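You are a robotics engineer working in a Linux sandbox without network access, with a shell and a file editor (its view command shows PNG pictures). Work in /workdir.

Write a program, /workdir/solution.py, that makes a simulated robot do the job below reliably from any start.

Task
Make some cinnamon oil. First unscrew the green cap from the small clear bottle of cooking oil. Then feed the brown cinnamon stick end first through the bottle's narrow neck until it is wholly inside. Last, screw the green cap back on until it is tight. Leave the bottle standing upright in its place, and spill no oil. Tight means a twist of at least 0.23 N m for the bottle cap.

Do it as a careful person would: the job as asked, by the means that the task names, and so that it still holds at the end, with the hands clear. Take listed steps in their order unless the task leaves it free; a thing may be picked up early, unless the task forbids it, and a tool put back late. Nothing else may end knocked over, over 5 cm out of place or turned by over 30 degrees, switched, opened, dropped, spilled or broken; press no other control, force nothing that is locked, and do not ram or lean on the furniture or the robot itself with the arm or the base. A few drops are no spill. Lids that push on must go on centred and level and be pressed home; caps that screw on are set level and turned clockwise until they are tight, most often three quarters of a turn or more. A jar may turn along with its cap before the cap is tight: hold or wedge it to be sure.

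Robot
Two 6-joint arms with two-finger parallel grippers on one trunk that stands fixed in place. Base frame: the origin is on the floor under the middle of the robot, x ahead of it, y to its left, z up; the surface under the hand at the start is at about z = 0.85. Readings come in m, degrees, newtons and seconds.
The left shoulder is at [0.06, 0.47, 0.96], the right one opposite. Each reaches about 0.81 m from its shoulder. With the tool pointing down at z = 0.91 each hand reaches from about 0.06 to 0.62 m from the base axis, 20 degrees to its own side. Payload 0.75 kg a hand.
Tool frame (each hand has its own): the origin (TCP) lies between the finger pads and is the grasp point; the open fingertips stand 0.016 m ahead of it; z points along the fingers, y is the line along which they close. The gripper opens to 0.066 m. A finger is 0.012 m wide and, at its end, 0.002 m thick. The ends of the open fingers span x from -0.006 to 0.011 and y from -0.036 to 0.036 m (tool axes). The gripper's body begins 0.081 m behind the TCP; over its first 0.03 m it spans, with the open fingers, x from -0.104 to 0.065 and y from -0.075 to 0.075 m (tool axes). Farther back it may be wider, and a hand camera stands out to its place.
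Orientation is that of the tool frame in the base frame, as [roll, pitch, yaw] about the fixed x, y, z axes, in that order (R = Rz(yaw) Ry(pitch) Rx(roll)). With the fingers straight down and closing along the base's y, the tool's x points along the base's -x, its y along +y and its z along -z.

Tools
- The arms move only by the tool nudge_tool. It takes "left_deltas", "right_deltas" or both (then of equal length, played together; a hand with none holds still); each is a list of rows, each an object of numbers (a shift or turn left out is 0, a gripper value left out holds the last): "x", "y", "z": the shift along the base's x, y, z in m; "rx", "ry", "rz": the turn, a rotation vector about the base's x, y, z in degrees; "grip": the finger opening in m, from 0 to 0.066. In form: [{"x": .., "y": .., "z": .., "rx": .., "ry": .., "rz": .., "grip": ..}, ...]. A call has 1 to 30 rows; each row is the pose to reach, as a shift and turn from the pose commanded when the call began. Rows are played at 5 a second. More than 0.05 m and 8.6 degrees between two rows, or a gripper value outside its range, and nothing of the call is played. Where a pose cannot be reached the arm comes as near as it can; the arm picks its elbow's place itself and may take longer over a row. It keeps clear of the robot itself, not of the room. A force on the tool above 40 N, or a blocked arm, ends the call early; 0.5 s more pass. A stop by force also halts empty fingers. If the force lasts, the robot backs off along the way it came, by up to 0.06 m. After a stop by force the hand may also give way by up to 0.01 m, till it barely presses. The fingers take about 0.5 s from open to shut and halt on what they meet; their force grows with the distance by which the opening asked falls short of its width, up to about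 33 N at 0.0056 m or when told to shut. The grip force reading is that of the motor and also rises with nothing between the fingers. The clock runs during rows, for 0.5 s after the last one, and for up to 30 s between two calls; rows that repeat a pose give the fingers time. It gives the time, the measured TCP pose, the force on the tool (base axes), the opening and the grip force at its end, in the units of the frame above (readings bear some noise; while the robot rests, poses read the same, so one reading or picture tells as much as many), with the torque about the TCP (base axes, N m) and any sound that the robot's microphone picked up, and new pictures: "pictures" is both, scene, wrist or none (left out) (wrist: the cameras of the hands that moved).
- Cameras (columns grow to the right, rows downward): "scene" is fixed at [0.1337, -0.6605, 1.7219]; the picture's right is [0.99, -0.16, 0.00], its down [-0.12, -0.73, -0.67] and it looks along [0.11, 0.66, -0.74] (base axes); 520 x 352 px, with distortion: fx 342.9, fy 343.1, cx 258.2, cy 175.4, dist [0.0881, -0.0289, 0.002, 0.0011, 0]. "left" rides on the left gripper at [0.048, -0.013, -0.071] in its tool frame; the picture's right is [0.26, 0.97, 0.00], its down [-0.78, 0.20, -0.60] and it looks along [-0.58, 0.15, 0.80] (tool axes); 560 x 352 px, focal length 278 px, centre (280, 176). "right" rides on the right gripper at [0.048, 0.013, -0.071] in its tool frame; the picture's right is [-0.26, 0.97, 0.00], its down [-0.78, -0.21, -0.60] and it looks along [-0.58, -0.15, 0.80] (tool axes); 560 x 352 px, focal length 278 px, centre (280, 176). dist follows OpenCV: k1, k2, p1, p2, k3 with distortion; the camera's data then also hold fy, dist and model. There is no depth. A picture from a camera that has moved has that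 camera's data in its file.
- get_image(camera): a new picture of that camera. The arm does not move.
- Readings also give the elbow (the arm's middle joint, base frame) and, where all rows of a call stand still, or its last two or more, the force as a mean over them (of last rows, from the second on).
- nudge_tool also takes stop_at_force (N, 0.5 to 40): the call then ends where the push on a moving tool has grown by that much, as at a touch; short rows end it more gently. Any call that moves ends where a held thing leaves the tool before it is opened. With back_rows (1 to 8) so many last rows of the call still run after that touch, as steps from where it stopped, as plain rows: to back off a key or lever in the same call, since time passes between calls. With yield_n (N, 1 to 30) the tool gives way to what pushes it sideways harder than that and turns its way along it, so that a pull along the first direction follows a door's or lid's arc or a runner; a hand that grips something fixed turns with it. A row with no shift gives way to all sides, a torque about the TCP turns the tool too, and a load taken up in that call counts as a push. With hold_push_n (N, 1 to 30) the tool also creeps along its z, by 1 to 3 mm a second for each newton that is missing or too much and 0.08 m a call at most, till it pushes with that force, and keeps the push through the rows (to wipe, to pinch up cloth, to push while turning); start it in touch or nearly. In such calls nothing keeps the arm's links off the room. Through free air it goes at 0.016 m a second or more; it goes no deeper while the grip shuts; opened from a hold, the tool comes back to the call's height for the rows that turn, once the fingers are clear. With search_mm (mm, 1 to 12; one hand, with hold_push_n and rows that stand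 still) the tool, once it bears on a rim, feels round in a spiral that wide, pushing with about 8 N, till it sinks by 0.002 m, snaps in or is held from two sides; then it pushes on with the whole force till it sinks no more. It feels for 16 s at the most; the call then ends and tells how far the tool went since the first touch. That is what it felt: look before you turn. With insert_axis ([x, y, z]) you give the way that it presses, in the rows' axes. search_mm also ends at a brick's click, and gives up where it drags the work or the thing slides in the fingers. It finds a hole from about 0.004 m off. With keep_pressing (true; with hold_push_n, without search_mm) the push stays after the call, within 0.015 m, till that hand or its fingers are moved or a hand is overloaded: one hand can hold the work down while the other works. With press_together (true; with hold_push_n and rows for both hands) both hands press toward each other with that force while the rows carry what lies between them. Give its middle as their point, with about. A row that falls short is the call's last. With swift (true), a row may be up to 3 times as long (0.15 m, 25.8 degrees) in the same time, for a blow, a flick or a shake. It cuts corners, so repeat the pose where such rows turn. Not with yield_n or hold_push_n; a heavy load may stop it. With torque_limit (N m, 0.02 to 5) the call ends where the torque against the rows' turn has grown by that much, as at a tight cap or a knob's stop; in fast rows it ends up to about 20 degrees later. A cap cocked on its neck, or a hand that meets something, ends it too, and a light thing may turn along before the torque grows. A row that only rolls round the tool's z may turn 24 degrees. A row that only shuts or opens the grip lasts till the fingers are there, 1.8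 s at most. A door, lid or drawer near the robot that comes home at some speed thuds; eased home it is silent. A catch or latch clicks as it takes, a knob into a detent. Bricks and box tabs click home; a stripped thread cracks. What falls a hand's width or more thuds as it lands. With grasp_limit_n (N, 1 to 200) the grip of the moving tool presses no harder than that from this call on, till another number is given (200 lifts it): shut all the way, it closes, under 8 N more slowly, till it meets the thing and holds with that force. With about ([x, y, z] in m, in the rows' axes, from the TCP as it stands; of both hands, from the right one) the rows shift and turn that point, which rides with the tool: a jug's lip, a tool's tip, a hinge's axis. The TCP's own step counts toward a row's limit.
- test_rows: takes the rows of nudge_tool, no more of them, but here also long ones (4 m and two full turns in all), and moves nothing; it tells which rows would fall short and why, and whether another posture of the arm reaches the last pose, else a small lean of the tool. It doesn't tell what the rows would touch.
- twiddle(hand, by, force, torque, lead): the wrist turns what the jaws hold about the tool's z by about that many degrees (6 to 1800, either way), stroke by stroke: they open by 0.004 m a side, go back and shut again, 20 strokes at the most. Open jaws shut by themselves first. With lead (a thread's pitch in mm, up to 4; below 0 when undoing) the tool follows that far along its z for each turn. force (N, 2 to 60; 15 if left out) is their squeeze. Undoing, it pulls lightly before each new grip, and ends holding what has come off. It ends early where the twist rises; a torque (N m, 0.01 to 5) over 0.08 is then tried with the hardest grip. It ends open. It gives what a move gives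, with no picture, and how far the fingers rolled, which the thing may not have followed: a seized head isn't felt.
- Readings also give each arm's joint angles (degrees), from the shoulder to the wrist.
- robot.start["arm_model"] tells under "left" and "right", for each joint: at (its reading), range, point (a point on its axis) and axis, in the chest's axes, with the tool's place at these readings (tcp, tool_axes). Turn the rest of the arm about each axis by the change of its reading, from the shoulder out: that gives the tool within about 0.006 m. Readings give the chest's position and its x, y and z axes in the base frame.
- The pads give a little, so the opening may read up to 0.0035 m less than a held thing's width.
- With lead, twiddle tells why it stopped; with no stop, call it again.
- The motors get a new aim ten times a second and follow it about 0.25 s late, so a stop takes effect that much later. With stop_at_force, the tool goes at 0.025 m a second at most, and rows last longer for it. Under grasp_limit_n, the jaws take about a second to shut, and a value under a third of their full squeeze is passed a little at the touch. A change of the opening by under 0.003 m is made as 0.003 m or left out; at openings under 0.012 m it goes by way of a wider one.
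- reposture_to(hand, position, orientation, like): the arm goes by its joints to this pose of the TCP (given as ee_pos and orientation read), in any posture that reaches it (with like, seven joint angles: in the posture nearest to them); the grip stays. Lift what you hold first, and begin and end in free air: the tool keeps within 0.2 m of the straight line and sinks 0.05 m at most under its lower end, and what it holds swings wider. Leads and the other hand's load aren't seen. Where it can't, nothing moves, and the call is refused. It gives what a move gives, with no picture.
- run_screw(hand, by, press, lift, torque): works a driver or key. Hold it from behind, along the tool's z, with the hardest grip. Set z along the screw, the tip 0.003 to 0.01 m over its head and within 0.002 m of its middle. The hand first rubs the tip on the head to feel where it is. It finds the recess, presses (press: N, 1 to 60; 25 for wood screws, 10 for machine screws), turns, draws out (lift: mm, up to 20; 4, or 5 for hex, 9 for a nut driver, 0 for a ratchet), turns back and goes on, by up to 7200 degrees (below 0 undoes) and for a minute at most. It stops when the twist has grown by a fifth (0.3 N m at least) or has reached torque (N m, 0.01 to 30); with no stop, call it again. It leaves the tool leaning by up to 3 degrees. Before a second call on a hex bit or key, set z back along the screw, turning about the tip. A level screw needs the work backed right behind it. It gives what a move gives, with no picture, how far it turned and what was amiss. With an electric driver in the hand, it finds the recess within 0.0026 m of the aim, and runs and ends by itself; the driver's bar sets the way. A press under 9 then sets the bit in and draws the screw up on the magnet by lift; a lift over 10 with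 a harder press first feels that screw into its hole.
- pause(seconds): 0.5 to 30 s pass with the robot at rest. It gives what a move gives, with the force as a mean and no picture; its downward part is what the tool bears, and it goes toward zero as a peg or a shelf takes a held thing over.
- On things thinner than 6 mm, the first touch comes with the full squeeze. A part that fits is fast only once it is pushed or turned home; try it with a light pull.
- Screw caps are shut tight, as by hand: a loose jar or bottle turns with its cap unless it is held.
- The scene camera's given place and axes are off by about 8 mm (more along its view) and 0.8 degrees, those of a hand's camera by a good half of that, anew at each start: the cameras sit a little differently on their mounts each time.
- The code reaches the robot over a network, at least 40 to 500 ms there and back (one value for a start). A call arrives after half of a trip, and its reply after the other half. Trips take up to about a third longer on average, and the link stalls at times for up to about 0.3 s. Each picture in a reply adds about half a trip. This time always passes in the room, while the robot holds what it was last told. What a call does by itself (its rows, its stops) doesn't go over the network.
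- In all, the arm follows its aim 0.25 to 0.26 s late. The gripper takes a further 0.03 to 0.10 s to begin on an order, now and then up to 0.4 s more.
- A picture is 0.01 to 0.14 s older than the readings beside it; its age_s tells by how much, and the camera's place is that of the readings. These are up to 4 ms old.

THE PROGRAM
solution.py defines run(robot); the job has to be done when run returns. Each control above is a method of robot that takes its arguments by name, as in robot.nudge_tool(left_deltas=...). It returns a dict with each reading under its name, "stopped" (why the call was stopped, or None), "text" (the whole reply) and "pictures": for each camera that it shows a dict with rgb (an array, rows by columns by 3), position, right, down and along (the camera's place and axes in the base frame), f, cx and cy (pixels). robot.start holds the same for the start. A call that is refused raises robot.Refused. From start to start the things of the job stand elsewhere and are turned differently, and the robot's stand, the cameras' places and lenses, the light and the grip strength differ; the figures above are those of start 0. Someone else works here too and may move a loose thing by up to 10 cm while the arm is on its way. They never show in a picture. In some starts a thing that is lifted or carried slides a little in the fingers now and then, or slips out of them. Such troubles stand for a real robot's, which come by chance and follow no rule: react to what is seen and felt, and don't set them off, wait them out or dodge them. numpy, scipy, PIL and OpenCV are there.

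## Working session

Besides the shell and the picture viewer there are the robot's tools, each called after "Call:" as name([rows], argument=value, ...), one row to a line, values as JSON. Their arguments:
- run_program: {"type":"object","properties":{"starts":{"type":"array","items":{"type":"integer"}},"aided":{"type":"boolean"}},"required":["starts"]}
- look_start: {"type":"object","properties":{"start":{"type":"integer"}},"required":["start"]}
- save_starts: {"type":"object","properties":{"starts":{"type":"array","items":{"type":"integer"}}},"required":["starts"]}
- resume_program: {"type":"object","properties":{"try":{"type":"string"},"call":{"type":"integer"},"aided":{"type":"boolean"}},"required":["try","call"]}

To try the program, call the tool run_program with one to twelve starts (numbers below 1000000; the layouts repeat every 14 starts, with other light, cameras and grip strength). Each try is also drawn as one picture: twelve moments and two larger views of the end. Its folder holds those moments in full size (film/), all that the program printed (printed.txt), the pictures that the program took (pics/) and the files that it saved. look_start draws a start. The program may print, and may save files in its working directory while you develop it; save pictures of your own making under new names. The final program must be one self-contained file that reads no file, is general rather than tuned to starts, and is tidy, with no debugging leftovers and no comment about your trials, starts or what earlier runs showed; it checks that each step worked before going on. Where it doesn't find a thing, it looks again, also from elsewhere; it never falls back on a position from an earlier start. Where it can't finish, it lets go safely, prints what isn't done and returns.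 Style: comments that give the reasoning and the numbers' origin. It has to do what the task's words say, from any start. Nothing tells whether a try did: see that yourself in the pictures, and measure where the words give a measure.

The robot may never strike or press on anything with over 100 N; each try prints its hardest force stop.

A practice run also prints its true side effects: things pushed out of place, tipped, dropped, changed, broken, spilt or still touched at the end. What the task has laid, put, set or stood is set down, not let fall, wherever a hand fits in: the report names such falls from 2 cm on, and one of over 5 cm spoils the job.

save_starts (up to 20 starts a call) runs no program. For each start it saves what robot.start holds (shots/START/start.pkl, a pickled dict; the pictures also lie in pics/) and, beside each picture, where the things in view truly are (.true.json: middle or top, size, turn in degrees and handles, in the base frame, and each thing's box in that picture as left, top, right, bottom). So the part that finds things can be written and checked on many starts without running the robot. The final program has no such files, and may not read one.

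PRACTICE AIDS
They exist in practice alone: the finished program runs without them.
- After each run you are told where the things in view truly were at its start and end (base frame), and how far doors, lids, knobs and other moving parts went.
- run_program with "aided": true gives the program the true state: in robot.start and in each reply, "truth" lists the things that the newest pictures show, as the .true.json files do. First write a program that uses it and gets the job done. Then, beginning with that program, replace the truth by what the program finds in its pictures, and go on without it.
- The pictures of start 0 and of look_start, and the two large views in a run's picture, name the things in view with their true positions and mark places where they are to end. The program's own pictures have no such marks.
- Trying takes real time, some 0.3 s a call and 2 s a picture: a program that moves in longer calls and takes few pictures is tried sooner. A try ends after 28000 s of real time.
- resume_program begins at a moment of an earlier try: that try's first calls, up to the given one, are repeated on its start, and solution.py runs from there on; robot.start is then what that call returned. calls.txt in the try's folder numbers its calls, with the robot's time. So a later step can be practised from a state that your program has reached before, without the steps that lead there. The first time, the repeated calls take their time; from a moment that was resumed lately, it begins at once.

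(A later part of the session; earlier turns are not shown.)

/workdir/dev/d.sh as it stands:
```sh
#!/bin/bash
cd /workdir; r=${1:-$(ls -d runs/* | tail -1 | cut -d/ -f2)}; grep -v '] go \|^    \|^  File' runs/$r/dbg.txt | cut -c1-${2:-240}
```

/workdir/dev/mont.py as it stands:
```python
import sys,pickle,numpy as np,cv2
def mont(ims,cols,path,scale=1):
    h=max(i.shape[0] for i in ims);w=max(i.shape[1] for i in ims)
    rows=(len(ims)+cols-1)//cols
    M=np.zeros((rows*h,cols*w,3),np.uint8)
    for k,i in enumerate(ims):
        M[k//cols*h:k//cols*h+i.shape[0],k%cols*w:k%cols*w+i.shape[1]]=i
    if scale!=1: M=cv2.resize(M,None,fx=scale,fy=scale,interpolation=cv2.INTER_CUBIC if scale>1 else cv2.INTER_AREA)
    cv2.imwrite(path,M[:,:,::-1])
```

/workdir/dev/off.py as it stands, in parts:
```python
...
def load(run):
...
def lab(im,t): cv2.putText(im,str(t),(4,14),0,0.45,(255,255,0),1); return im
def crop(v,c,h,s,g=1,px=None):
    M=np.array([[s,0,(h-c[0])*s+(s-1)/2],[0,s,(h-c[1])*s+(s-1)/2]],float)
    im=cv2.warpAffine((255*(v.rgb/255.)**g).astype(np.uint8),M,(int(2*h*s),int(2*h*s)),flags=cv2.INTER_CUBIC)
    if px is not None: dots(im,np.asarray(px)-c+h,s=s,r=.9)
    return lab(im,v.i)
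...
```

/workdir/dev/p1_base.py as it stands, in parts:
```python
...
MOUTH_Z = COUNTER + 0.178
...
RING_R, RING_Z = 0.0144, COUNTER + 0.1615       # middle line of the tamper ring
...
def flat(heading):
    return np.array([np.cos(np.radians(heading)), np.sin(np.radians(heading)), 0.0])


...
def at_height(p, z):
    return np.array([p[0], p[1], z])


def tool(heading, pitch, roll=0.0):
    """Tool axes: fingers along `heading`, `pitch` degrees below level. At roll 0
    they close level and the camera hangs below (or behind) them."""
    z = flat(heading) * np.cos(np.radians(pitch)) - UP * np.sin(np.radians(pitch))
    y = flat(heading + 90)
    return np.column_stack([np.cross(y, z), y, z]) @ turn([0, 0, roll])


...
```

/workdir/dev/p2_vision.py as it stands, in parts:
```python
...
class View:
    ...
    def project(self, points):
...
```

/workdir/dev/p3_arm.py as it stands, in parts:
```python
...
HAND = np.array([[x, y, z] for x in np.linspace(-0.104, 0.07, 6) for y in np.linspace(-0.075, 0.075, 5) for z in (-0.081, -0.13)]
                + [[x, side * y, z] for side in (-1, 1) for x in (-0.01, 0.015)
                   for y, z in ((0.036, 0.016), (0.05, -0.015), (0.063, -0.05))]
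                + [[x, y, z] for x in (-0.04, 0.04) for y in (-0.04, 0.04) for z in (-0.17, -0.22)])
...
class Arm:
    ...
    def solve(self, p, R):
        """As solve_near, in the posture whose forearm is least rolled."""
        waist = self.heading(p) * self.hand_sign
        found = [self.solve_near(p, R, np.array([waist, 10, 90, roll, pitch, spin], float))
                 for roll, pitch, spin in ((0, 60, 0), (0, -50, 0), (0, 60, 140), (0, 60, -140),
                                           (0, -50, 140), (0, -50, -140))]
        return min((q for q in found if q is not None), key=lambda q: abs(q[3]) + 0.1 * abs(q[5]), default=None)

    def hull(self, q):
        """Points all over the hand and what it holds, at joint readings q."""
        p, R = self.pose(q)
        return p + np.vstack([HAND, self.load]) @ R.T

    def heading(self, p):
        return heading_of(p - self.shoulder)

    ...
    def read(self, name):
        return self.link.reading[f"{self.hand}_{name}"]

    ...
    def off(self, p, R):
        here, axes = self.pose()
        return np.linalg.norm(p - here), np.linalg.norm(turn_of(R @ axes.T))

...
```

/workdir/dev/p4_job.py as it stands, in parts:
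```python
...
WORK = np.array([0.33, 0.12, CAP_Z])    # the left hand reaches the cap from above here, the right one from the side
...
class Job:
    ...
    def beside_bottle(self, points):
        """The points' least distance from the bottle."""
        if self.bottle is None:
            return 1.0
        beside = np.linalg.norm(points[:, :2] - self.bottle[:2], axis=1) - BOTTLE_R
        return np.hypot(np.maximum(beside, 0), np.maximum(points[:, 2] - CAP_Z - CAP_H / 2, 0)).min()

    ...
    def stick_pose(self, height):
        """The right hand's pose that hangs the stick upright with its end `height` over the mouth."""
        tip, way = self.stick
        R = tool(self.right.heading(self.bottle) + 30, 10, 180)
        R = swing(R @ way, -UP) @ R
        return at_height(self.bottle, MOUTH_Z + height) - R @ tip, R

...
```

Call:
run_program(starts=[1,2,3,4,5,6,7,8,9,10,11,12], aided=true)

```text
start 1: the program ran to its end; ended at 273 s after 170 calls; force stops 0; side effects: none; picture: runs/020_start1/film.png
truly, at the start (base frame, m): cooking oil bottle middle [0.497, 0.099, 0.939], turned 145.0 degrees; cinnamon stick middle [0.477, -0.046, 0.856], turned 45.0 degrees; saucepan lid middle [0.5, 0.617, 0.965], turned 90.0 degrees; saucepan middle [0.5, 0.7, 0.899], turned 90.0 degrees; teaspoon middle [0.54, -0.64, 0.857], turned 90.0 degrees; bottle cap middle [0.497, 0.099, 1.023], turned 145.0 degrees; dahlia middle [0.66, 0.288, 0.952], turned -1.0 degrees
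truly, at the end (base frame, m): cooking oil bottle middle [0.498, 0.098, 0.939], turned 144.0 degrees; bottle cap middle [0.498, 0.098, 1.023], turned -150.0 degrees; bottle cap middle [0.691, 0.169, 0.961], turned 0.0 degrees; chilli sauce bottle middle [0.691, 0.169, 0.908], turned 0.0 degrees; ceramic pot middle [0.703, -0.115, 0.902], turned 80.0 degrees; bud vase middle [0.633, 0.3, 0.917], turned 0.0 degrees; saucepan lid middle [0.5, 0.617, 0.965], turned 90.0 degrees; dahlia middle [0.66, 0.288, 0.952], turned -1.0 degrees; saucepan middle [0.5, 0.7, 0.899], turned 90.0 degrees

start 2: the program ran to its end; ended at 266 s after 179 calls; force stops 0; side effects: none; picture: runs/020_start2/film.png
truly, at the start (base frame, m): cooking oil bottle middle [0.498, -0.001, 0.939], turned -175.0 degrees; cinnamon stick middle [0.454, -0.162, 0.856], turned 49.0 degrees; saucepan lid middle [0.55, 0.717, 0.965], turned 90.0 degrees; teaspoon middle [0.59, -0.54, 0.857], turned 90.0 degrees
truly, at the end (base frame, m): cooking oil bottle middle [0.497, -0.004, 0.939], turned -173.0 degrees; bottle cap middle [0.497, -0.004, 1.024], turned -105.0 degrees; ceramic pot middle [0.753, -0.015, 0.902], turned 80.0 degrees; bottle cap middle [0.741, 0.118, 0.961], turned 0.0 degrees; chilli sauce bottle middle [0.741, 0.118, 0.908], turned 0.0 degrees; large tray middle [0.763, -0.225, 0.858], turned 0.0 degrees; saucepan lid middle [0.55, 0.717, 0.965], turned 90.0 degrees

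start 3: the program crashed; ended at 172 s after 114 calls; force stops 0; side effects: oil/cap is still touched; picture: runs/020_start3/film.png
truly, at the start (base frame, m): cooking oil bottle middle [0.397, 0.108, 0.939], turned 91.0 degrees; cinnamon stick middle [0.398, -0.294, 0.856], turned 40.0 degrees; saucepan lid middle [0.5, 0.617, 0.965], turned 90.0 degrees; saucepan middle [0.5, 0.7, 0.899], turned 90.0 degrees; bottle cap middle [0.397, 0.108, 1.023], turned 91.0 degrees; teaspoon middle [0.54, -0.64, 0.857], turned 90.0 degrees
truly, at the end (base frame, m): cooking oil bottle middle [0.337, 0.124, 0.939], turned 96.0 degrees; cinnamon stick middle [0.341, 0.124, 0.943], turned 20.0 degrees; bottle cap middle [0.281, 0.196, 1.121], turned -1.0 degrees; bottle cap middle [0.582, 0.08, 0.961], turned 0.0 degrees; chilli sauce bottle middle [0.582, 0.08, 0.908], turned 0.0 degrees; bud vase middle [0.633, 0.3, 0.917], turned 0.0 degrees; dahlia middle [0.66, 0.288, 0.952], turned -1.0 degrees; ceramic pot middle [0.703, -0.115, 0.902], turned 80.0 degrees
Traceback (most recent call last):
  File "solution.py", line 1249, in run
    try: (_resume if 'RESUME' in globals() else _run)(_Spy(robot))
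         ~~~~~~~~~~~~~~~~~~~~~~~~~~~~~~~~~~~~~~~~~~~~^^^^^^^^^^^^^
  File "solution.py", line 1212, in run
    step(job)
    ~~~~^^^^^
  File "solution.py", line 1003, in screw_on
    raise Trouble("the open bottle could not be gripped")
<run_path>.Trouble: the open bottle could not be gripped

start 4: the program ran to its end; ended at 304 s after 170 calls; force stops 0; side effects: none; picture: runs/020_start4/film.png
truly, at the start (base frame, m): cooking oil bottle middle [0.336, 0.114, 0.939], turned 50.0 degrees; cinnamon stick middle [0.466, -0.178, 0.856], turned 178.0 degrees; bottle cap middle [0.336, 0.114, 1.023], turned 50.0 degrees; bottle cap middle [0.56, 0.08, 0.961], turned 0.0 degrees; chilli sauce bottle middle [0.56, 0.08, 0.908], turned 0.0 degrees; teaspoon middle [0.59, -0.64, 0.857], turned 90.0 degrees
truly, at the end (base frame, m): cooking oil bottle middle [0.338, 0.117, 0.939], turned 50.0 degrees; bottle cap middle [0.338, 0.117, 1.023], turned 116.0 degrees; bottle cap middle [0.56, 0.08, 0.961], turned 0.0 degrees; chilli sauce bottle middle [0.56, 0.08, 0.908], turned 0.0 degrees

start 5: the program crashed; ended at 160 s after 111 calls; force stops 0; side effects: oil/cap is still touched; picture: runs/020_start5/film.png
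truly, at the start (base frame, m): cooking oil bottle middle [0.412, 0.045, 0.939], turned 116.0 degrees; cinnamon stick middle [0.524, -0.243, 0.856], turned 115.0 degrees; saucepan lid middle [0.55, 0.517, 0.965], turned 90.0 degrees; saucepan middle [0.55, 0.6, 0.899], turned 90.0 degrees
truly, at the end (base frame, m): cooking oil bottle middle [0.328, 0.133, 0.939], turned 127.0 degrees; cinnamon stick middle [0.332, 0.133, 0.943], turned -8.0 degrees; bottle cap middle [0.269, 0.204, 1.122], turned 29.0 degrees; bottle cap middle [0.618, -0.02, 0.961], turned 0.0 degrees; chilli sauce bottle middle [0.618, -0.02, 0.908], turned 0.0 degrees; bud vase middle [0.683, 0.2, 0.917], turned 0.0 degrees
Traceback (most recent call last):
  File "solution.py", line 1249, in run
    try: (_resume if 'RESUME' in globals() else _run)(_Spy(robot))
         ~~~~~~~~~~~~~~~~~~~~~~~~~~~~~~~~~~~~~~~~~~~~^^^^^^^^^^^^^
  File "solution.py", line 1212, in run
    step(job)
    ~~~~^^^^^
  File "solution.py", line 1003, in screw_on
    raise Trouble("the open bottle could not be gripped")
<run_path>.Trouble: the open bottle could not be gripped

start 6: the program crashed; ended at 203 s after 122 calls; force stops 0; side effects: oil/cap is still touched; picture: runs/020_start6/film.png
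truly, at the start (base frame, m): cooking oil bottle middle [0.309, 0.001, 0.939], turned 167.0 degrees; cinnamon stick middle [0.397, -0.06, 0.856], turned 0.0 degrees; saucepan lid middle [0.5, 0.717, 0.965], turned 90.0 degrees; teaspoon middle [0.54, -0.54, 0.857], turned 90.0 degrees; bottle cap middle [0.517, 0.18, 0.961], turned 0.0 degrees; dahlia middle [0.66, 0.388, 0.952], turned -1.0 degrees; bud vase middle [0.633, 0.4, 0.917], turned 0.0 degrees; saucepan middle [0.5, 0.8, 0.899], turned 90.0 degrees
truly, at the end (base frame, m): cooking oil bottle middle [0.334, 0.111, 0.939], turned 169.0 degrees; cinnamon stick middle [0.339, 0.112, 0.943], turned 36.0 degrees; bottle cap middle [0.28, 0.185, 1.121], turned 54.0 degrees; bottle cap middle [0.517, 0.18, 0.961], turned 0.0 degrees; chilli sauce bottle middle [0.517, 0.18, 0.908], turned 0.0 degrees; ceramic pot middle [0.703, -0.015, 0.902], turned 80.0 degrees
Traceback (most recent call last):
  File "solution.py", line 1249, in run
    try: (_resume if 'RESUME' in globals() else _run)(_Spy(robot))
         ~~~~~~~~~~~~~~~~~~~~~~~~~~~~~~~~~~~~~~~~~~~~^^^^^^^^^^^^^
  File "solution.py", line 1212, in run
    step(job)
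    ~~~~^^^^^
  File "solution.py", line 1003, in screw_on
    raise Trouble("the open bottle could not be gripped")
<run_path>.Trouble: the open bottle could not be gripped

start 7: the program crashed; ended at 145 s after 95 calls; force stops 0; side effects: oil/cap is still touched; picture: runs/020_start7/film.png
truly, at the start (base frame, m): cooking oil bottle middle [0.37, -0.008, 0.939], turned -98.0 degrees; cinnamon stick middle [0.464, -0.282, 0.856], turned -11.0 degrees; bottle cap middle [0.37, -0.008, 1.023], turned -98.0 degrees; saucepan lid middle [0.5, 0.667, 0.965], turned 90.0 degrees; saucepan middle [0.5, 0.75, 0.899], turned 90.0 degrees; dahlia middle [0.66, 0.338, 0.952], turned -1.0 degrees; bud vase middle [0.633, 0.35, 0.917], turned 0.0 degrees
truly, at the end (base frame, m): cooking oil bottle middle [0.322, 0.133, 0.939], turned -87.0 degrees; cinnamon stick middle [0.395, -0.099, 0.856], turned -39.0 degrees; bottle cap middle [0.298, 0.222, 1.127], turned 155.0 degrees; ceramic pot middle [0.703, -0.065, 0.902], turned 80.0 degrees; large tray middle [0.713, -0.275, 0.858], turned 0.0 degrees
Traceback (most recent call last):
  File "solution.py", line 1249, in run
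    try: (_resume if 'RESUME' in globals() else _run)(_Spy(robot))
         ~~~~~~~~~~~~~~~~~~~~~~~~~~~~~~~~~~~~~~~~~~~~^^^^^^^^^^^^^
  File "solution.py", line 1212, in run
    step(job)
    ~~~~^^^^^
  File "solution.py", line 1170, in put_stick_in
    self.stick_in_hand()
    ~~~~~~~~~~~~~~~~~~^^
  File "solution.py", line 1175, in stick_in_hand
    self.reach(arm, p - 0.07 * flat(heading_of(R[:, 2])) + 0.01 * UP, R)
    ~~~~~~~~~~^^^^^^^^^^^^^^^^^^^^^^^^^^^^^^^^^^^^^^^^^^^^^^^^^^^^^^^^^^
  File "solution.py", line 774, in reach
    self.go(arm, q)
    ~~~~~~~^^^^^^^^
  File "solution.py", line 768, in go
    arm.travel(stop)
    ~~~~~~~~~~^^^^^^
  File "solution.py", line 663, in travel
    raise Trouble(f"the {self.hand} arm did not arrive: {reply['stopped']}")
<run_path>.Trouble: the right arm did not arrive: stopped (right hand): the held thing left the tool; the commanded pose is now the measured one

start 8: the program crashed; ended at 195 s after 118 calls; force stops 0; side effects: oil/cap is still touched; picture: runs/020_start8/film.png
truly, at the start (base frame, m): cooking oil bottle middle [0.423, 0.092, 0.939], turned -46.0 degrees; cinnamon stick middle [0.326, -0.064, 0.856], turned 37.0 degrees; saucepan lid middle [0.5, 0.667, 0.965], turned 90.0 degrees; teaspoon middle [0.54, -0.59, 0.857], turned 90.0 degrees; saucepan middle [0.5, 0.75, 0.899], turned 90.0 degrees; bottle cap middle [0.423, 0.092, 1.023], turned -46.0 degrees; dahlia middle [0.66, 0.338, 0.952], turned -1.0 degrees; bud vase middle [0.633, 0.35, 0.917], turned 0.0 degrees
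truly, at the end (base frame, m): cooking oil bottle middle [0.322, 0.125, 0.939], turned -35.0 degrees; cinnamon stick middle [0.324, 0.128, 0.942], turned 67.0 degrees; bottle cap middle [0.266, 0.199, 1.122], turned -143.0 degrees; bottle cap middle [0.579, 0.13, 0.961], turned 0.0 degrees; chilli sauce bottle middle [0.579, 0.13, 0.908], turned 0.0 degrees; ceramic pot middle [0.703, -0.065, 0.902], turned 80.0 degrees; bud vase middle [0.633, 0.35, 0.917], turned 0.0 degrees
Traceback (most recent call last):
  File "solution.py", line 1249, in run
    try: (_resume if 'RESUME' in globals() else _run)(_Spy(robot))
         ~~~~~~~~~~~~~~~~~~~~~~~~~~~~~~~~~~~~~~~~~~~~^^^^^^^^^^^^^
  File "solution.py", line 1212, in run
    step(job)
    ~~~~^^^^^
  File "solution.py", line 1003, in screw_on
    raise Trouble("the open bottle could not be gripped")
<run_path>.Trouble: the open bottle could not be gripped

start 9: the program ran to its end; ended at 255 s after 170 calls; force stops 0; side effects: none; picture: runs/020_start9/film.png
truly, at the start (base frame, m): cooking oil bottle middle [0.268, -0.03, 0.939], turned -31.0 degrees; cinnamon stick middle [0.455, -0.054, 0.856], turned 5.0 degrees; saucepan lid middle [0.5, 0.667, 0.965], turned 90.0 degrees; teaspoon middle [0.54, -0.59, 0.857], turned 90.0 degrees; saucepan middle [0.5, 0.75, 0.899], turned 90.0 degrees; dahlia middle [0.66, 0.338, 0.952], turned -1.0 degrees; bud vase middle [0.633, 0.35, 0.917], turned 0.0 degrees
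truly, at the end (base frame, m): cooking oil bottle middle [0.271, -0.029, 0.939], turned -33.0 degrees; bottle cap middle [0.271, -0.029, 1.023], turned 31.0 degrees; saucepan lid middle [0.5, 0.667, 0.965], turned 90.0 degrees; saucepan middle [0.5, 0.75, 0.899], turned 90.0 degrees; bottle cap middle [0.602, 0.13, 0.961], turned 0.0 degrees; chilli sauce bottle middle [0.602, 0.13, 0.908], turned 0.0 degrees; dahlia middle [0.66, 0.338, 0.952], turned -1.0 degrees; bud vase middle [0.633, 0.35, 0.917], turned 0.0 degrees

start 10: the program ran to its end; ended at 250 s after 164 calls; force stops 0; side effects: none; picture: runs/020_start10/film.png
truly, at the start (base frame, m): cooking oil bottle middle [0.324, 0.022, 0.939], turned 177.0 degrees; cinnamon stick middle [0.255, -0.14, 0.856], turned -81.0 degrees; saucepan lid middle [0.5, 0.717, 0.965], turned 90.0 degrees; teaspoon middle [0.54, -0.54, 0.857], turned 90.0 degrees; dahlia middle [0.66, 0.388, 0.952], turned -1.0 degrees; saucepan middle [0.5, 0.8, 0.899], turned 90.0 degrees; bud vase middle [0.633, 0.4, 0.917], turned 0.0 degrees; chilli sauce bottle middle [0.517, 0.18, 0.908], turned 0.0 degrees
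truly, at the end (base frame, m): cooking oil bottle middle [0.324, 0.022, 0.939], turned 175.0 degrees; bottle cap middle [0.324, 0.022, 1.023], turned -120.0 degrees; bottle cap middle [0.517, 0.18, 0.961], turned 0.0 degrees; chilli sauce bottle middle [0.517, 0.18, 0.908], turned 0.0 degrees; saucepan lid middle [0.5, 0.717, 0.965], turned 90.0 degrees; ceramic pot middle [0.703, -0.015, 0.902], turned 80.0 degrees; dahlia middle [0.66, 0.388, 0.952], turned -1.0 degrees; saucepan middle [0.5, 0.8, 0.899], turned 90.0 degrees; bud vase middle [0.633, 0.4, 0.917], turned 0.0 degrees

start 11: the program ran to its end; ended at 256 s after 185 calls; force stops 0; side effects: none; picture: runs/020_start11/film.png
truly, at the start (base frame, m): cooking oil bottle middle [0.462, 0.034, 0.939], turned 21.0 degrees; cinnamon stick middle [0.429, -0.101, 0.856], turned -97.0 degrees; saucepan lid middle [0.5, 0.717, 0.965], turned 90.0 degrees; teaspoon middle [0.54, -0.54, 0.857], turned 90.0 degrees; dahlia middle [0.66, 0.388, 0.952], turned -1.0 degrees; saucepan middle [0.5, 0.8, 0.899], turned 90.0 degrees; bud vase middle [0.633, 0.4, 0.917], turned 0.0 degrees
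truly, at the end (base frame, m): cooking oil bottle middle [0.465, 0.033, 0.939], turned 20.0 degrees; bottle cap middle [0.465, 0.033, 1.023], turned 83.0 degrees; ceramic pot middle [0.703, -0.015, 0.902], turned 80.0 degrees; bottle cap middle [0.65, 0.18, 0.961], turned 0.0 degrees; chilli sauce bottle middle [0.65, 0.18, 0.908], turned 0.0 degrees; large tray middle [0.713, -0.225, 0.858], turned 0.0 degrees; saucepan lid middle [0.5, 0.717, 0.965], turned 90.0 degrees; dahlia middle [0.66, 0.388, 0.952], turned -1.0 degrees; saucepan middle [0.5, 0.8, 0.899], turned 90.0 degrees; bud vase middle [0.633, 0.4, 0.917], turned 0.0 degrees

start 12: the program crashed; ended at 254 s after 174 calls; force stops 0; side effects: oil is still touched; picture: runs/020_start12/film.png
truly, at the start (base frame, m): cooking oil bottle middle [0.524, 0.078, 0.939], turned -79.0 degrees; cinnamon stick middle [0.35, -0.227, 0.856], turned 55.0 degrees; saucepan lid middle [0.5, 0.717, 0.965], turned 90.0 degrees; teaspoon middle [0.54, -0.54, 0.857], turned 90.0 degrees; dahlia middle [0.66, 0.388, 0.952], turned -1.0 degrees; saucepan middle [0.5, 0.8, 0.899], turned 90.0 degrees; bud vase middle [0.633, 0.4, 0.917], turned 0.0 degrees
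truly, at the end (base frame, m): cooking oil bottle middle [0.526, 0.078, 0.939], turned -76.0 degrees; bottle cap middle [0.526, 0.078, 1.023], turned -14.0 degrees; bottle cap middle [0.691, 0.088, 0.961], turned 0.0 degrees; chilli sauce bottle middle [0.691, 0.088, 0.908], turned 0.0 degrees; ceramic pot middle [0.703, -0.015, 0.902], turned 80.0 degrees; bud vase middle [0.633, 0.4, 0.917], turned 0.0 degrees; dahlia middle [0.66, 0.388, 0.952], turned -1.0 degrees; large tray middle [0.713, -0.225, 0.858], turned 0.0 degrees; pestle middle [0.897, -0.046, 0.962], turned 12.0 degrees
Traceback (most recent call last):
  File "solution.py", line 1249, in run
    try: (_resume if 'RESUME' in globals() else _run)(_Spy(robot))
         ~~~~~~~~~~~~~~~~~~~~~~~~~~~~~~~~~~~~~~~~~~~~^^^^^^^^^^^^^
  File "solution.py", line 1212, in run
    step(job)
    ~~~~^^^^^
  File "solution.py", line 911, in return_bottle
    self.carry_bottle(self.place)
    ~~~~~~~~~~~~~~~~~^^^^^^^^^^^^
  File "solution.py", line 893, in carry_bottle
    arm.move(p + 0.006 * UP, R, 0.002, step=0.004)
    ~~~~~~~~^^^^^^^^^^^^^^^^^^^^^^^^^^^^^^^^^^^^^^
  File "solution.py", line 641, in move
    raise Trouble(f"the {self.hand} hand did not get to {np.round(p, 3)}")
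<run_path>.Trouble: the right hand did not get to [0.528 0.08  0.941]
```

```bash
cd /workdir; for s in 3 5 6 8; do echo "--- $s"; dev/d.sh 020_start$s 200 | sed -n '/screw_on/,$p'; python3 dev/off.py 020_start$s | awk '{print $NF}'; done; echo; for s in 1 2 4 9 10 11 12; do dev/d.sh 020_start$s 200 | sed -n '/screw_on/,$p' | sed -n 2,3p; done; echo --- 7; cut -c1-220 runs/020_start7/dbg.txt | sed -n '/put_stick_in/,$p' | grep -v '^ '; echo --- 12;  cut -c1-220 runs/020_start12/dbg.txt | sed -n '/tight/,$p' | grep -v '^ '
```

```text
--- 3
[196 164s] ===== screw_on call 109
[203 172s] ring [0.3306 0.123  1.0113] 0.47
[203 172s] Traceback (most recent call last):
<run_path>.Trouble: the open bottle could not be gripped

202r
--- 5
[179 149s] ===== screw_on call 102
[194 160s] ring [0.3319 0.125  1.0116] 0.46
[194 160s] Traceback (most recent call last):
<run_path>.Trouble: the open bottle could not be gripped

193r
--- 6
[214 196s] ===== screw_on call 118
[219 203s] ring [0.3248 0.1187 1.0114] 0.5
[219 203s] Traceback (most recent call last):
<run_path>.Trouble: the open bottle could not be gripped

218r
--- 8
[204 186s] ===== screw_on call 113
[211 194s] ring [0.3309 0.1214 1.0116] 0.46
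[211 194s] Traceback (most recent call last):
<run_path>.Trouble: the open bottle could not be gripped

210r

[207 192s] ring [0.3312 0.1215 1.0114] 0.53
[207 192s] before bottle [ 331.2  121.5 1011.4] moved 1.3
[217 185s] ring [0.3286 0.1185 1.0114] 0.62
[217 185s] before bottle [ 328.6  118.5 1011.4] moved 3.6
[196 208s] ring [0.3287 0.1224 1.013 ] 0.62
[196 208s] before bottle [ 328.7  122.4 1013. ] moved 3.1
[206 177s] ring [0.3322 0.1229 1.0112] 0.58
[206 177s] before bottle [ 332.2  122.9 1011.2] moved 1.5
[209 180s] ring [0.331  0.1217 1.0114] 0.51
[209 180s] before bottle [ 331.   121.7 1011.4] moved 0.3
[221 176s] ring [0.3332 0.1215 1.0118] 0.51
[221 176s] before bottle [ 333.2  121.5 1011.8] moved 3.2
[219 180s] ring [0.3326 0.1234 1.0116] 0.57
[219 180s] before bottle [ 332.6  123.4 1011.6] moved 2.6
--- 7
[106 97s] ===== put_stick_in call 63
[106 97s] go left [ 23. -26. 117.  49.  61.  21.] 1 room 0.025
[111 104s] go fine right [-0.3 -0.1  9.8] 1.3 [ -0.1 -11.1  19.8  -0.1 -10.   -0.1] [ 0.03 -2.35 -0.16  0.34 -0.19 -0.15]
[113 104s] go fine right [ 1.3 -0.7  4. ] 0.8 [-0.   0.6 -0.1  0.6  0.2 -0.2] [ 0.04 -0.34 -0.85 -0.2   0.2   0.05]
[114 104s] stick guess [ 464.  -255.7  855.5]
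[114 104s] go right [ 28.  -6. 107.   4.  63.  -0.] 1 room 0.026
[117 108s] stick [(array([ 0.4638, -0.2927,  0.8555]), array([ 0.9778, -0.2097, -0.    ]), 0.0836104884739996)]
[117 108s] go right [ 30.  11. 104.  -4.  58.  46.] 1 room 0.027
[120 111s] stick close [ 466.1 -292.7  855.5] -12.359471284515083 85.2 [ 2.3 -0.1 -0. ] [ 0.9778 -0.2097 -0.    ] coo(322,133,939 y-87 t0) cin(464,-282,856 y-11 t0) bot(300,222,1126 y155 t52)
[122 112s] go fine right [0.2 0.6 0.8] 0.3 [-0.4  3.4  1.7 -0.7 -5.   0.6] [-0.32 -0.08  0.07  0.16 -0.43 -0.22]
[128 116s] down [ 0.3 -1.1 -1.1] [-0.  -0.3  0.1 -0.1  0.2  0.1] [4.0, 3.3, 6.9]
[130 119s] stick grip 0.0004 1.9 coo(322,133,939 y-87 t0) cin(468,-231,856 y-6 t0) bot(299,222,1126 y155 t52)
[134 123s] go fine right [-2.  -1.7 -5.1] 0.9 [-0.1 -4.1 -3.7  0.6  8.6 -1.1] [-0.03 -2.   -1.04  0.33  0.29 -0.52]
[136 124s] stick guess [ 466.1 -292.7  855.5]
[136 124s] go right [ 24.  -8. 110.   4.  63.  -0.] 1 room 0.027
[139 126s] stick [(array([ 0.4692, -0.2421,  0.8555]), array([ 0.9927, -0.1208, -0.    ]), 0.08365592528058921)]
[139 126s] go right [35. 15. 97. -4. 60. 45.] 1 room 0.027
[142 129s] stick close [ 471.9 -241.7  855.5] -8.028332223945064 84.4 [ 2.7  0.3 -0. ] [ 0.9927 -0.1208 -0.    ] coo(322,133,939 y-87 t0) cin(468,-231,856 y-6 t0) bot(299,223,1126 y155 t52)
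[144 130s] go fine right [-0.1 -1.1 -1.6] 0.2 [-0.6  3.3  1.8 -0.3 -5.1  0.6] [-0.06 -0.2  -0.28 -0.06 -0.06  0.06]
[146 132s] go fine right [-1.3  0.3 -1.3] 0.3 [ 0.2  0.1 -0.2  0.   0.4 -0. ] [-0.03 -0.31 -0.74  0.31  0.04 -0.33]
[148 133s] go fine right [-1.1  0.6 -1.1] 0.3 [-0.   0.  -0.1  0.1  0.  -0.1] [-0.22 -1.77 -0.76  0.34 -0.18 -0.41]
[150 134s] go fine right [-0.1  0.8 -0.5] 0.1 [-0.1 -0.  -0.   0.2 -0.2 -0.2] [-0.27 -1.86 -0.74  0.21 -0.08 -0.32]
[156 137s] down [ 1.1 -1.5 -0.9] [ 0.2 -0.2  0.1 -0.3 -0.1  0.1] [4.3, 2.3, 7.9]
[158 140s] stick grip 0.0133 13.2 coo(322,133,939 y-87 t0) cin(469,-231,856 y-6 t0) bot(298,223,1127 y155 t52)
[160 142s] go fine right [ 0.4  0.8 -2.8] 0.6 [ 0.5 -4.5 -4.   0.7  9.1 -1. ] [-0.11 -2.3  -0.3   0.25 -0.3  -0.33]
[162 143s] stick up 0.013 [-68.3   0.1  24.3] coo(322,133,939 y-87 t0) cin(460,-229,889 y-5 t25) bot(298,223,1127 y155 t52)
[162 143s] ===== stick_in_hand call 94
[162 143s] go right [47. 16. 85. 89. 48. 85.] 1 room 0.027
[163 145s] STOPPED reposture_to stopped (right hand): the held thing left the tool; the commanded pose is now the measured one
[163 145s] Traceback (most recent call last):
<run_path>.Trouble: the right arm did not arrive: stopped (right hand): the held thing left the tool; the commanded pose is now the measured one

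--- 12
[290 229s] tight [0.06, 0.08, 0.06, 0.02, 0.06, 0.06, 0.2, 0.34, 0.43, 0.47, 0.51, 0.68] -103.64438299619151 0.0299 coo(332,123,939 y-61 t0) cin(333,122,895 y74 t102) bot(332,123,1023 y0 t0)
[294 232s] go fine left [ 0.6 -1.7 -0.2] 0.4 [ 0.1  0.8 -8.8  0.   8.3 -0.2] [ 0.06 -0.77 -0.33  0.22 -0.01 -0.07]
[296 233s] shut [ 334.1  122.9 1024.5] coo(333,123,939 y-61 t0) cin(333,122,895 y74 t102) bot(333,123,1023 y1 t0)
[296 233s] go left [  0. -19.  91.  -0. 109.   0.] 1 room 0.010
[297 235s] ===== return_bottle call 162
[299 236s] go fine right [ -0.2  -0.4 -13.6] 1.6 [ 0.1 -1.1 -0.   0.4  2.7 -0.5] [-0.04 -3.26 -0.31  0.19 -0.16 -0.08]
[301 238s] go fine right [ 0.6 -0.3  2. ] 0.1 [-0.2 -1.3  0.  -0.6 -0.3  0.5] [-0.01 -3.02 -0.29  0.35 -0.83 -0.09]
[303 242s] go fine right [-3.5  2.3  3.5] 0.6 [-15.1  10.7 -21.1   0.9   9.9  -0.3] [-0.42 -0.07 -1.12 -0.37  0.24  0.24]
[305 243s] go fine right [-0.4  1.6  3.1] 0.3 [-0.2  0.2 -0.6 -0.2  0.5 -0. ] [-0.59 -0.02 -0.76 -0.89  0.13  0.58]
[307 244s] go fine right [0.6 0.1 3.2] 0.8 [-0.2  0.   0.3 -0.6 -0.8  0.6] [-0.54 -0.03  0.09 -0.79 -0.12  0.32]
[309 245s] go fine right [ 0.8 -0.2  3.1] 0.9 [-0.   0.   0.   0.  -0.1  0. ] [-0.48 -0.03  0.16 -0.31  0.89 -0.02]
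[311 246s] go fine right [0.1 0.2 3. ] 0.3 [-0.  -0.2 -0.  -0.8  0.9  0.4] [ 0.22  0.2   0.24  0.54  0.76 -0.69]
[313 248s] go fine right [ 0.4  0.2 13. ] 1.2 [ 0.1  0.4  0.   0.7 -1.4 -0.6] [ 0.25  1.14  0.3   0.72  0.06 -0.8 ]
[315 250s] go fine right [ 1.   0.5 12.8] 1.2 [ 0.1  0.1 -0.2  1.3  0.1 -1.1] [ 0.15  1.95  0.6  -0.4   0.84  0.2 ]
[317 251s] go fine right [ 1.6  0.1 13. ] 1.4 [-0.2  0.   0.  -0.8 -0.2  0.9] [-0.49  2.71  0.9  -0.72  1.13  0.27]
[319 253s] go fine right [ 1.6  0.1 12.9] 1.4 [-0.1  0.  -0.  -0.8 -0.1  0.5] [-0.34  3.43  1.21 -0.22  1.51 -0.2 ]
[321 254s] go fine right [ 1.5  0.2 12.8] 1.4 [ 0.   0.   0.  -0.1 -0.  -0.2] [ 0.3   4.15  1.52  0.34  1.89 -0.51]
[321 254s] Traceback (most recent call last):
<run_path>.Trouble: the right hand did not get to [0.528 0.08  0.941]
```

```bash
cd /workdir; cat > /tmp/a.py <<'E'
exec(open('/workdir/dev/off.py').read().split("if __name__")[0])
ims=[]
for s,i in ((3,202),(5,193),(6,218),(8,210)):
    L,V=load(f'020_start{s}'); v=V[i]
    c=v.project(np.array([.331,.122,RING_Z])); ims.append(lab(v.rgb.copy(),s)); ims.append(cv2.resize(crop(v,c,56,5)[104:456],(560,352)))
mont(ims,4,'/workdir/dev/m.png',0.85)
L,V=load('020_start12')
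for i in range(297,len(L)):
    n,kw,r=L[i]
    if n!='keep': print(i,r['t'],r['right_gripper_width'],r['right_gripper_force'],r['right_force'],r['right_ee_pos'],r['stopped'],[(x['name'],np.round(x['centre'],3),x['tilt']) for x in r.get('truth',[]) if 'cook' in x['name']], [l for l in r['text'].split('\n') if 'ound' in l])
E
python3 /tmp/a.py; for d in runs/020_*; do echo $d $(grep -h 'stick up' $d/dbg.txt | sed 's/.*stick up \([0-9.]*\).*cin\(([^)]*)\).*/\1 \2/') $(grep -h 'stick fit' $d/dbg.txt | sed 's/.*stick fit \(\[[^]]*\]\) \([0-9]*\.[0-9]\).*/\1 \2/'); done
```

```text
297 234.9 0.05 32.9 [-0.6, -1.5, 3.9] [0.3348, 0.1266, 0.9298] None [('cooking oil bottle', array([0.333, 0.123, 0.939]), 0)] []
298 236.3 0.05 32.5 [2.9, 9.9, -12.5] [0.3346, 0.1262, 0.9332] None [('cooking oil bottle', array([0.333, 0.123, 0.942]), 2)] []
300 237.8 0.0504 32.6 [3.4, 8.7, -9.9] [0.3354, 0.1264, 0.9487] None [('cooking oil bottle', array([0.334, 0.124, 0.94 ]), 0)] []
302 242.2 0.0504 33.3 [-14.1, -14.3, 5.2] [0.5243, 0.0828, 0.9491] None [('cooking oil bottle', array([0.522, 0.08 , 0.939]), 1)] []
304 243.2 0.0504 32.9 [-14.4, -14.0, 5.6] [0.5272, 0.082, 0.9488] None [('cooking oil bottle', array([0.525, 0.08 , 0.939]), 0)] []
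306 244.2 0.0504 33.1 [1.8, 5.7, 7.0] [0.5284, 0.0805, 0.9488] None [('cooking oil bottle', array([0.526, 0.078, 0.939]), 1)] []
308 245.2 0.0504 32.8 [4.9, 8.0, 6.3] [0.5285, 0.0803, 0.9488] None [('cooking oil bottle', array([0.526, 0.078, 0.939]), 1)] []
310 246.3 0.0504 33.1 [4.2, 4.4, 7.1] [0.5278, 0.0805, 0.9487] None [('cooking oil bottle', array([0.526, 0.078, 0.939]), 0)] []
312 247.9 0.0504 32.9 [-1.1, -2.5, 12.4] [0.5281, 0.0807, 0.9486] None [('cooking oil bottle', array([0.526, 0.078, 0.939]), 0)] []
314 249.6 0.0504 33.5 [-10.2, -13.8, 17.2] [0.5288, 0.081, 0.9485] None [('cooking oil bottle', array([0.526, 0.078, 0.939]), 0)] []
316 251.2 0.0504 32.4 [-6.6, -6.7, 22.9] [0.5294, 0.0806, 0.9486] None [('cooking oil bottle', array([0.527, 0.078, 0.939]), 0)] []
318 252.8 0.0504 33.1 [-0.2, 1.0, 25.7] [0.5294, 0.0806, 0.9486] None [('cooking oil bottle', array([0.527, 0.078, 0.939]), 0)] []
320 254.4 0.0504 32.7 [-0.8, -1.9, 29.6] [0.5292, 0.0807, 0.9485] None [('cooking oil bottle', array([0.526, 0.078, 0.939]), 0)] []
runs/020_start1 0.0132 (474,-50,911 y45 t1) [-6.6 -0.9 -2.3] 1.1 [-1. 0. -0.4] 0.1
runs/020_start10 0.0132 (254,-145,908 y-82 t1) [-7.3 2.9 -1.2] 0.9 [-0.4 -0.2 -0.1] 0.3
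runs/020_start11 0.0133 (426,-107,904 y-98 t2) [-8.4 1.1 0.2] 2.1 [-0.7 0.5 -0.8] 0.5
runs/020_start12 0.0133 (347,-233,909 y55 t1) [-3.9 -0.2 -0.2] 0.9 [-0.7 -0.4 -0.3] 0.2
runs/020_start2 0.0133 (449,-165,905 y49 t1) [-7.1 4.9 1.9] 1.7 [-0.1 -0.2 0.6] 0.7
runs/020_start3 0.0132 (444,-317,906 y40 t0) [-7.4 -2.3 0.8] 0.4 [-0.5 0. -0.2] 0.1
runs/020_start4 0.0133 (461,-177,905 y177 t1) [-8.6 1.3 -2. ] 1.4 [-1.1 0.3 -0.5] 1.0
runs/020_start5 0.0132 (527,-248,911 y115 t0) [-10.5 -3.5 1.8] 2.2 [-1.2 -0.1 -0.6] 0.2
runs/020_start6 0.0133 (392,-61,912 y1 t0) [-5.3 3.4 2.4] 0.6 [-0.8 0.2 0. ] 0.3
runs/020_start7 0.013 (460,-229,889 y-5 t25)
runs/020_start8 0.0133 (323,-70,905 y37 t0) [-5.5 -4.5 -0.2] 0.3 [-0.4 0.2 0.1] 0.2
runs/020_start9 0.0133 (450,-52,911 y6 t1) [-5.6 1.7 -1.9] 1.7 [-0.1 -0.4 -0.3] 0.2
```

View /workdir/dev/m.png

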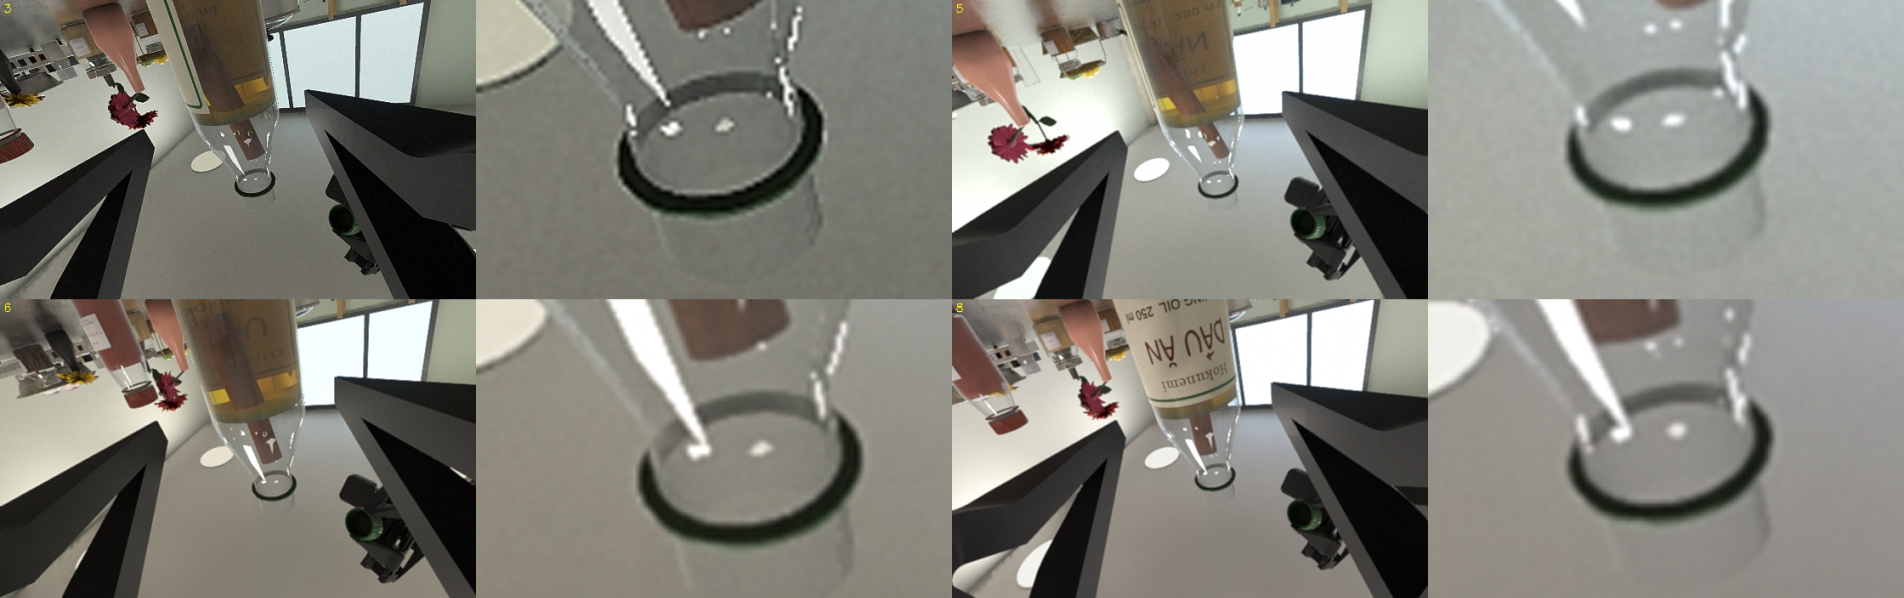

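```bash
cd /workdir; cat > /tmp/a.py <<'E'
exec(open('/workdir/dev/off.py').read().split("if __name__")[0])
for run,a,b in (('020_start7',155,170),('018_start0',42,60)):
  L,V=load(run)
  for i in range(a,min(b,len(L))):
    n,kw,r=L[i]
    if n!='keep': print(i,n,r['t'],r['right_gripper_width'],r['right_gripper_force'],r['right_ee_pos'],[(np.round(x['centre'],4),x['tilt'],x['yaw']) for x in r.get('truth',[]) if 'cinn' in x['name']], [l for l in r['text'].split('\n') if 'ound' in l or 'thud' in l])
L,V=load('020_start7'); print(L[163][2]['text'])
# plate clearance against lean
L,V=load('020_start1')
class R_: start=L[0][2]
job=Job(R_); job.bottle=WORK
for lean in range(-10,91,10):
    R=tool(0,90-lean); free=flat(0); job.stick=np.array([0.004,0,0.0115])+0.074*(R.T@free), R.T@free
    out=[]
    for h in (0.03,-0.05):
        p,R2=job.stick_pose(h); q=job.right.solve(p,R2)
        out.append(None if q is None else (q.round(0), round(job.beside_bottle(job.right.hull(q)),3)))
    print(lean,out)
E
python3 /tmp/a.py
```

```text
155 nudge_tool 137.3 0.0349 0.1 [0.4382, -0.2317, 0.8675] [(array([ 0.468, -0.231,  0.856]), 0, -6.0)] []
157 nudge_tool 139.9 0.0133 13.2 [0.4374, -0.2304, 0.8673] [(array([ 0.469, -0.231,  0.856]), 0, -6.0)] []
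159 nudge_tool 142.4 0.013 15.8 [0.4326, -0.2281, 0.9191] [(array([ 0.46 , -0.229,  0.889]), 26, -5.0)] []
161 nudge_tool 143.2 0.013 16.0 [0.4327, -0.228, 0.9195] [(array([ 0.46 , -0.229,  0.889]), 25, -5.0)] []
163 reposture_to 145.1 0.0004 0.1 [0.3885, -0.0994, 0.98] [(array([ 0.395, -0.099,  0.856]), 57, -39.0)] []
42 nudge_tool 167.2 0.0353 0.1 [0.3819, -0.1668, 0.87] [(array([ 0.405, -0.149,  0.856]), 0, 44.0)] []
43 nudge_tool 168.4 0.0353 0.1 [0.3817, -0.1668, 0.8701] [(array([ 0.405, -0.149,  0.856]), 0, 44.0)] []
44 nudge_tool 171.1 0.0132 13.4 [0.3802, -0.166, 0.8702] [(array([ 0.404, -0.148,  0.856]), 1, 44.0)] []
45 nudge_tool 173.2 0.0132 13.6 [0.3764, -0.1694, 0.9209] [(array([ 0.4  , -0.154,  0.896]), 16, 44.0)] []
46 nudge_tool 174.2 0.0132 13.6 [0.3765, -0.1692, 0.9214] [(array([ 0.4  , -0.154,  0.896]), 16, 44.0)] []
48 reposture_to 177.8 0.0112 13.8 [0.3554, 0.0446, 1.1241] [(array([0.344, 0.074, 1.089]), 99, 98.0)] []
49 nudge_tool 179.7 0.0112 13.4 [0.3431, 0.1093, 1.1286] [(array([0.332, 0.139, 1.094]), 101, 93.0)] []
50 nudge_tool 180.9 0.0112 13.6 [0.3422, 0.11, 1.1324] [(array([0.331, 0.14 , 1.097]), 101, 94.0)] []
51 nudge_tool 181.8 0.0112 12.9 [0.342, 0.1101, 1.1331] [(array([0.331, 0.14 , 1.098]), 101, 93.0)] []
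54 reposture_to 185.1 0.0112 12.9 [0.3417, 0.11, 1.1348] [(array([0.331, 0.14 , 1.1  ]), 101, 93.0)] []
55 nudge_tool 186.0 0.0112 13.5 [0.3416, 0.11, 1.1353] [(array([0.331, 0.14 , 1.1  ]), 101, 93.0)] []
58 nudge_tool 187.7 0.0112 13.6 [0.3388, 0.1059, 1.1254] [(array([0.331, 0.126, 1.083]), 90, 150.0)] []
59 nudge_tool 188.8 0.0112 13.7 [0.3369, 0.1058, 1.1257] [(array([0.329, 0.126, 1.083]), 90, 159.0)] []
t: 145.1
left_ee_pos: [0.2985, 0.2269, 1.1381]
left_orientation: [-125.3, 2.1, -167.8]
left_force: [2.8, -1.5, 4.5]
left_ft_torque: [0.18, 0.21, -0.23]
left_gripper_width: 0.0299
left_gripper_force: 32.7
left_joint angles: [22.9, -27.0, 0.0, 117.2, 48.7, 60.7, 20.5]
left_elbow: [-0.016, 0.5022, 1.2542]
right_ee_pos: [0.3885, -0.0994, 0.98]
right_orientation: [176.5, -20.9, 141.4]
right_force: [11.2, 9.7, 2.3]
right_ft_torque: [0.27, -0.25, -0.18]
right_gripper_width: 0.0004
right_gripper_force: 0.1
right_joint angles: [40.0, 28.1, 0.0, 67.8, 21.3, 85.1, 77.2]
right_elbow: [0.2079, -0.345, 1.1969]
chest position: [-0.0001, -0.0, 0.9599]
chest axes: [[1.0, 0.0, 0.0], [0.0, 1.0, 0.0], [0.0, 0.0, 1.0]]
stopped (right hand): the held thing left the tool; the commanded pose is now the measured one
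-10 [(array([  53.,   29.,   81.,  -58.,  -51., -126.]), np.float64(0.045)), (array([  53.,   36.,   85.,  -52.,  -58., -137.]), np.float64(0.013))]
0 [(array([  53.,   26.,   78.,  -75.,  -45., -111.]), np.float64(0.066)), (array([  53.,   32.,   85.,  -64.,  -49., -127.]), np.float64(0.012))]
10 [(array([53., 25., 72., 84., 42., 89.]), np.float64(0.084)), (array([  53.,   29.,   81.,  -82.,  -42., -110.]), np.float64(0.011))]
20 [(array([ 54.,  26.,  64.,  62.,  45., 110.]), np.float64(0.087)), (array([54., 29., 76., 76., 40., 91.]), np.float64(0.011))]
30 [(array([ 55.,  30.,  52.,  44.,  55., 128.]), np.float64(0.087)), (array([ 55.,  30.,  68.,  54.,  44., 112.]), np.float64(0.011))]
40 [(array([ 56.,  38.,  31.,  31.,  71., 141.]), np.float64(0.088)), (array([ 56.,  33.,  56.,  37.,  54., 129.]), np.float64(0.012))]
50 [None, (array([ 58.,  40.,  38.,  25.,  70., 141.]), np.float64(0.013))]
60 [None, None]
70 [None, None]
80 [None, None]
90 [None, None]
```

```bash
cd /workdir; cat > /tmp/a.py <<'E'
exec(open('/workdir/dev/off.py').read().split("if __name__")[0])
L,V=load('020_start1')
class R_: start=L[0][2]
job=Job(R_); job.bottle=WORK
R=tool(0,80); free=flat(0); job.stick=np.array([0.004,0,0.0115])+0.074*(R.T@free), R.T@free
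job.right.load = job.stick[0] - np.outer([0, 0.03], job.stick[1])
for h in (0.03,0.008,-0.05):
  p,R2=job.stick_pose(h); qr=job.right.solve(p,R2); H=job.right.hull(qr)
  for aside in (-25,0,25):
    t=at_height(job.bottle, MOUTH_Z + 0.025); R=tool(job.left.heading(t)+aside,38,-90); q=job.left.solve(t-R@[0,0,.12],R); G=job.left.hull(q)
    D=cdist(G,H); i,j=np.unravel_index(D.argmin(),D.shape)
    print(h,aside,D.min().round(3),HAND[i],np.vstack([HAND,job.right.load])[j],job.beside_bottle(G).round(3))
E
python3 /tmp/a.py; grep -h 'room 0.0[01]' runs/020_*/dbg.txt | awk '{print $3,$4,$NF}' | sort | uniq -c; grep -h -B2 -A1 'room 0.00' runs/020_start1/dbg.txt | cut -c1-150
```

```text
0.03 -25 0.053 [ 0.015 -0.036  0.016] [ 0.015 -0.036  0.016] 0.097
0.03 0 0.037 [ 0.015 -0.036  0.016] [ 0.015 -0.036  0.016] 0.097
0.03 25 0.026 [ 0.015 -0.036  0.016] [ 0.015 -0.036  0.016] 0.097
0.008 -25 0.059 [ 0.015 -0.036  0.016] [ 0.015 -0.036  0.016] 0.097
0.008 0 0.045 [ 0.015 -0.036  0.016] [ 0.015 -0.036  0.016] 0.097
0.008 25 0.036 [ 0.015 -0.036  0.016] [ 0.015 -0.036  0.016] 0.097
-0.05 -25 0.099 [ 0.015 -0.036  0.016] [ 0.015 -0.036  0.016] 0.097
-0.05 0 0.085 [0.015 0.036 0.016] [ 0.015 -0.036  0.016] 0.097
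-0.05 25 0.075 [0.015 0.036 0.016] [ 0.015 -0.036  0.016] 0.097
      1 go left 0.000
      2 go left 0.002
      2 go left 0.003
      3 go left 0.004
      3 go left 0.005
      2 go left 0.006
      2 go left 0.007
      7 go left 0.008
      6 go left 0.009
      5 go left 0.010
      2 go left 0.011
      1 go left 0.012
      1 go left 0.014
      4 go left 0.015
      4 go left 0.016
     11 go left 0.017
     10 go left 0.018
      5 go left 0.019
[149 148s] go fine right [-0.2 -0.2 -2.2] 0.6 [  6.2   9.6 -13.7  -3.8  -5.8   6.7] [ 0.06 -0.11 -0.75  0.64 -0.21 -0.45]
[151 149s] ring [0.3303 0.1199 1.011 ] 1.0
[152 149s] go left [ 81. -21. 113. -51.  58. 156.] 1 room 0.003
[155 153s] ring [0.3312 0.12   1.011 ] 1.0
--
[166 160s] go fine right [-0.3 -0.2 -0.3] 0.2 [-0.1 -0.1  0.1 -0.2 -0.1 -0.1] [-0.23 -2.71 -0.1   0.4  -0.15 -0.01]
[168 160s] ring [0.3311 0.12   1.0109] 1.0
[169 160s] go left [ 29. -23. 115.  41.  55.  25.] 2 room 0.007
[173 166s] ring [0.3306 0.1197 1.011 ] 1.0
```

```bash
cd /workdir; cat > /tmp/a.py <<'E'
exec(open('/workdir/dev/off.py').read().split("if __name__")[0])
import glob
for d in sorted(glob.glob('/workdir/runs/020_*'))+['/workdir/runs/018_start0']:
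  L=pickle.load(open(d+'/log.pkl','rb')); last={}; prev=None
  for i,(n,kw,r) in enumerate(L):
    if n=='keep' or 'right_ee_pos' not in r: continue
    for x in r.get('truth',[]):
        if x['name'] in('cinnamon stick','cooking oil bottle'):
            c=np.array(x['centre'])
            if x['name'] in last and np.linalg.norm(c-last[x['name']])>.015 and abs(c[2]-last[x['name']][2])<.002 and (r['right_gripper_width']>.056 or (x['name'][1]=='i' and r['right_gripper_width']>.02)):
                o=last[x['name']]
                print(d[-11:],i,x['name'],o,c,'t',prev['t'],r['t'],'dist before/after',np.linalg.norm(np.array(prev['right_ee_pos'])-o).round(3),np.linalg.norm(np.array(r['right_ee_pos'])-o).round(3))
            last[x['name']]=c
    prev=r
E
python3 /tmp/a.py
```

```text
020_start12 302 cinnamon stick [0.334 0.123 0.896] [0.522 0.08  0.896] t 237.8 242.2 dist before/after 0.053 0.202
/020_start3 121 cinnamon stick [ 0.398 -0.294  0.856] [ 0.448 -0.313  0.856] t 113.2 114.1 dist before/after 0.077 0.076
/020_start7 121 cinnamon stick [ 0.464 -0.282  0.856] [ 0.468 -0.231  0.856] t 110.8 112.5 dist before/after 0.076 0.048
/018_start0 10 cinnamon stick [ 0.463 -0.024  0.856] [0.514 0.036 0.856] t 123.8 124.8 dist before/after 0.077 0.077
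```

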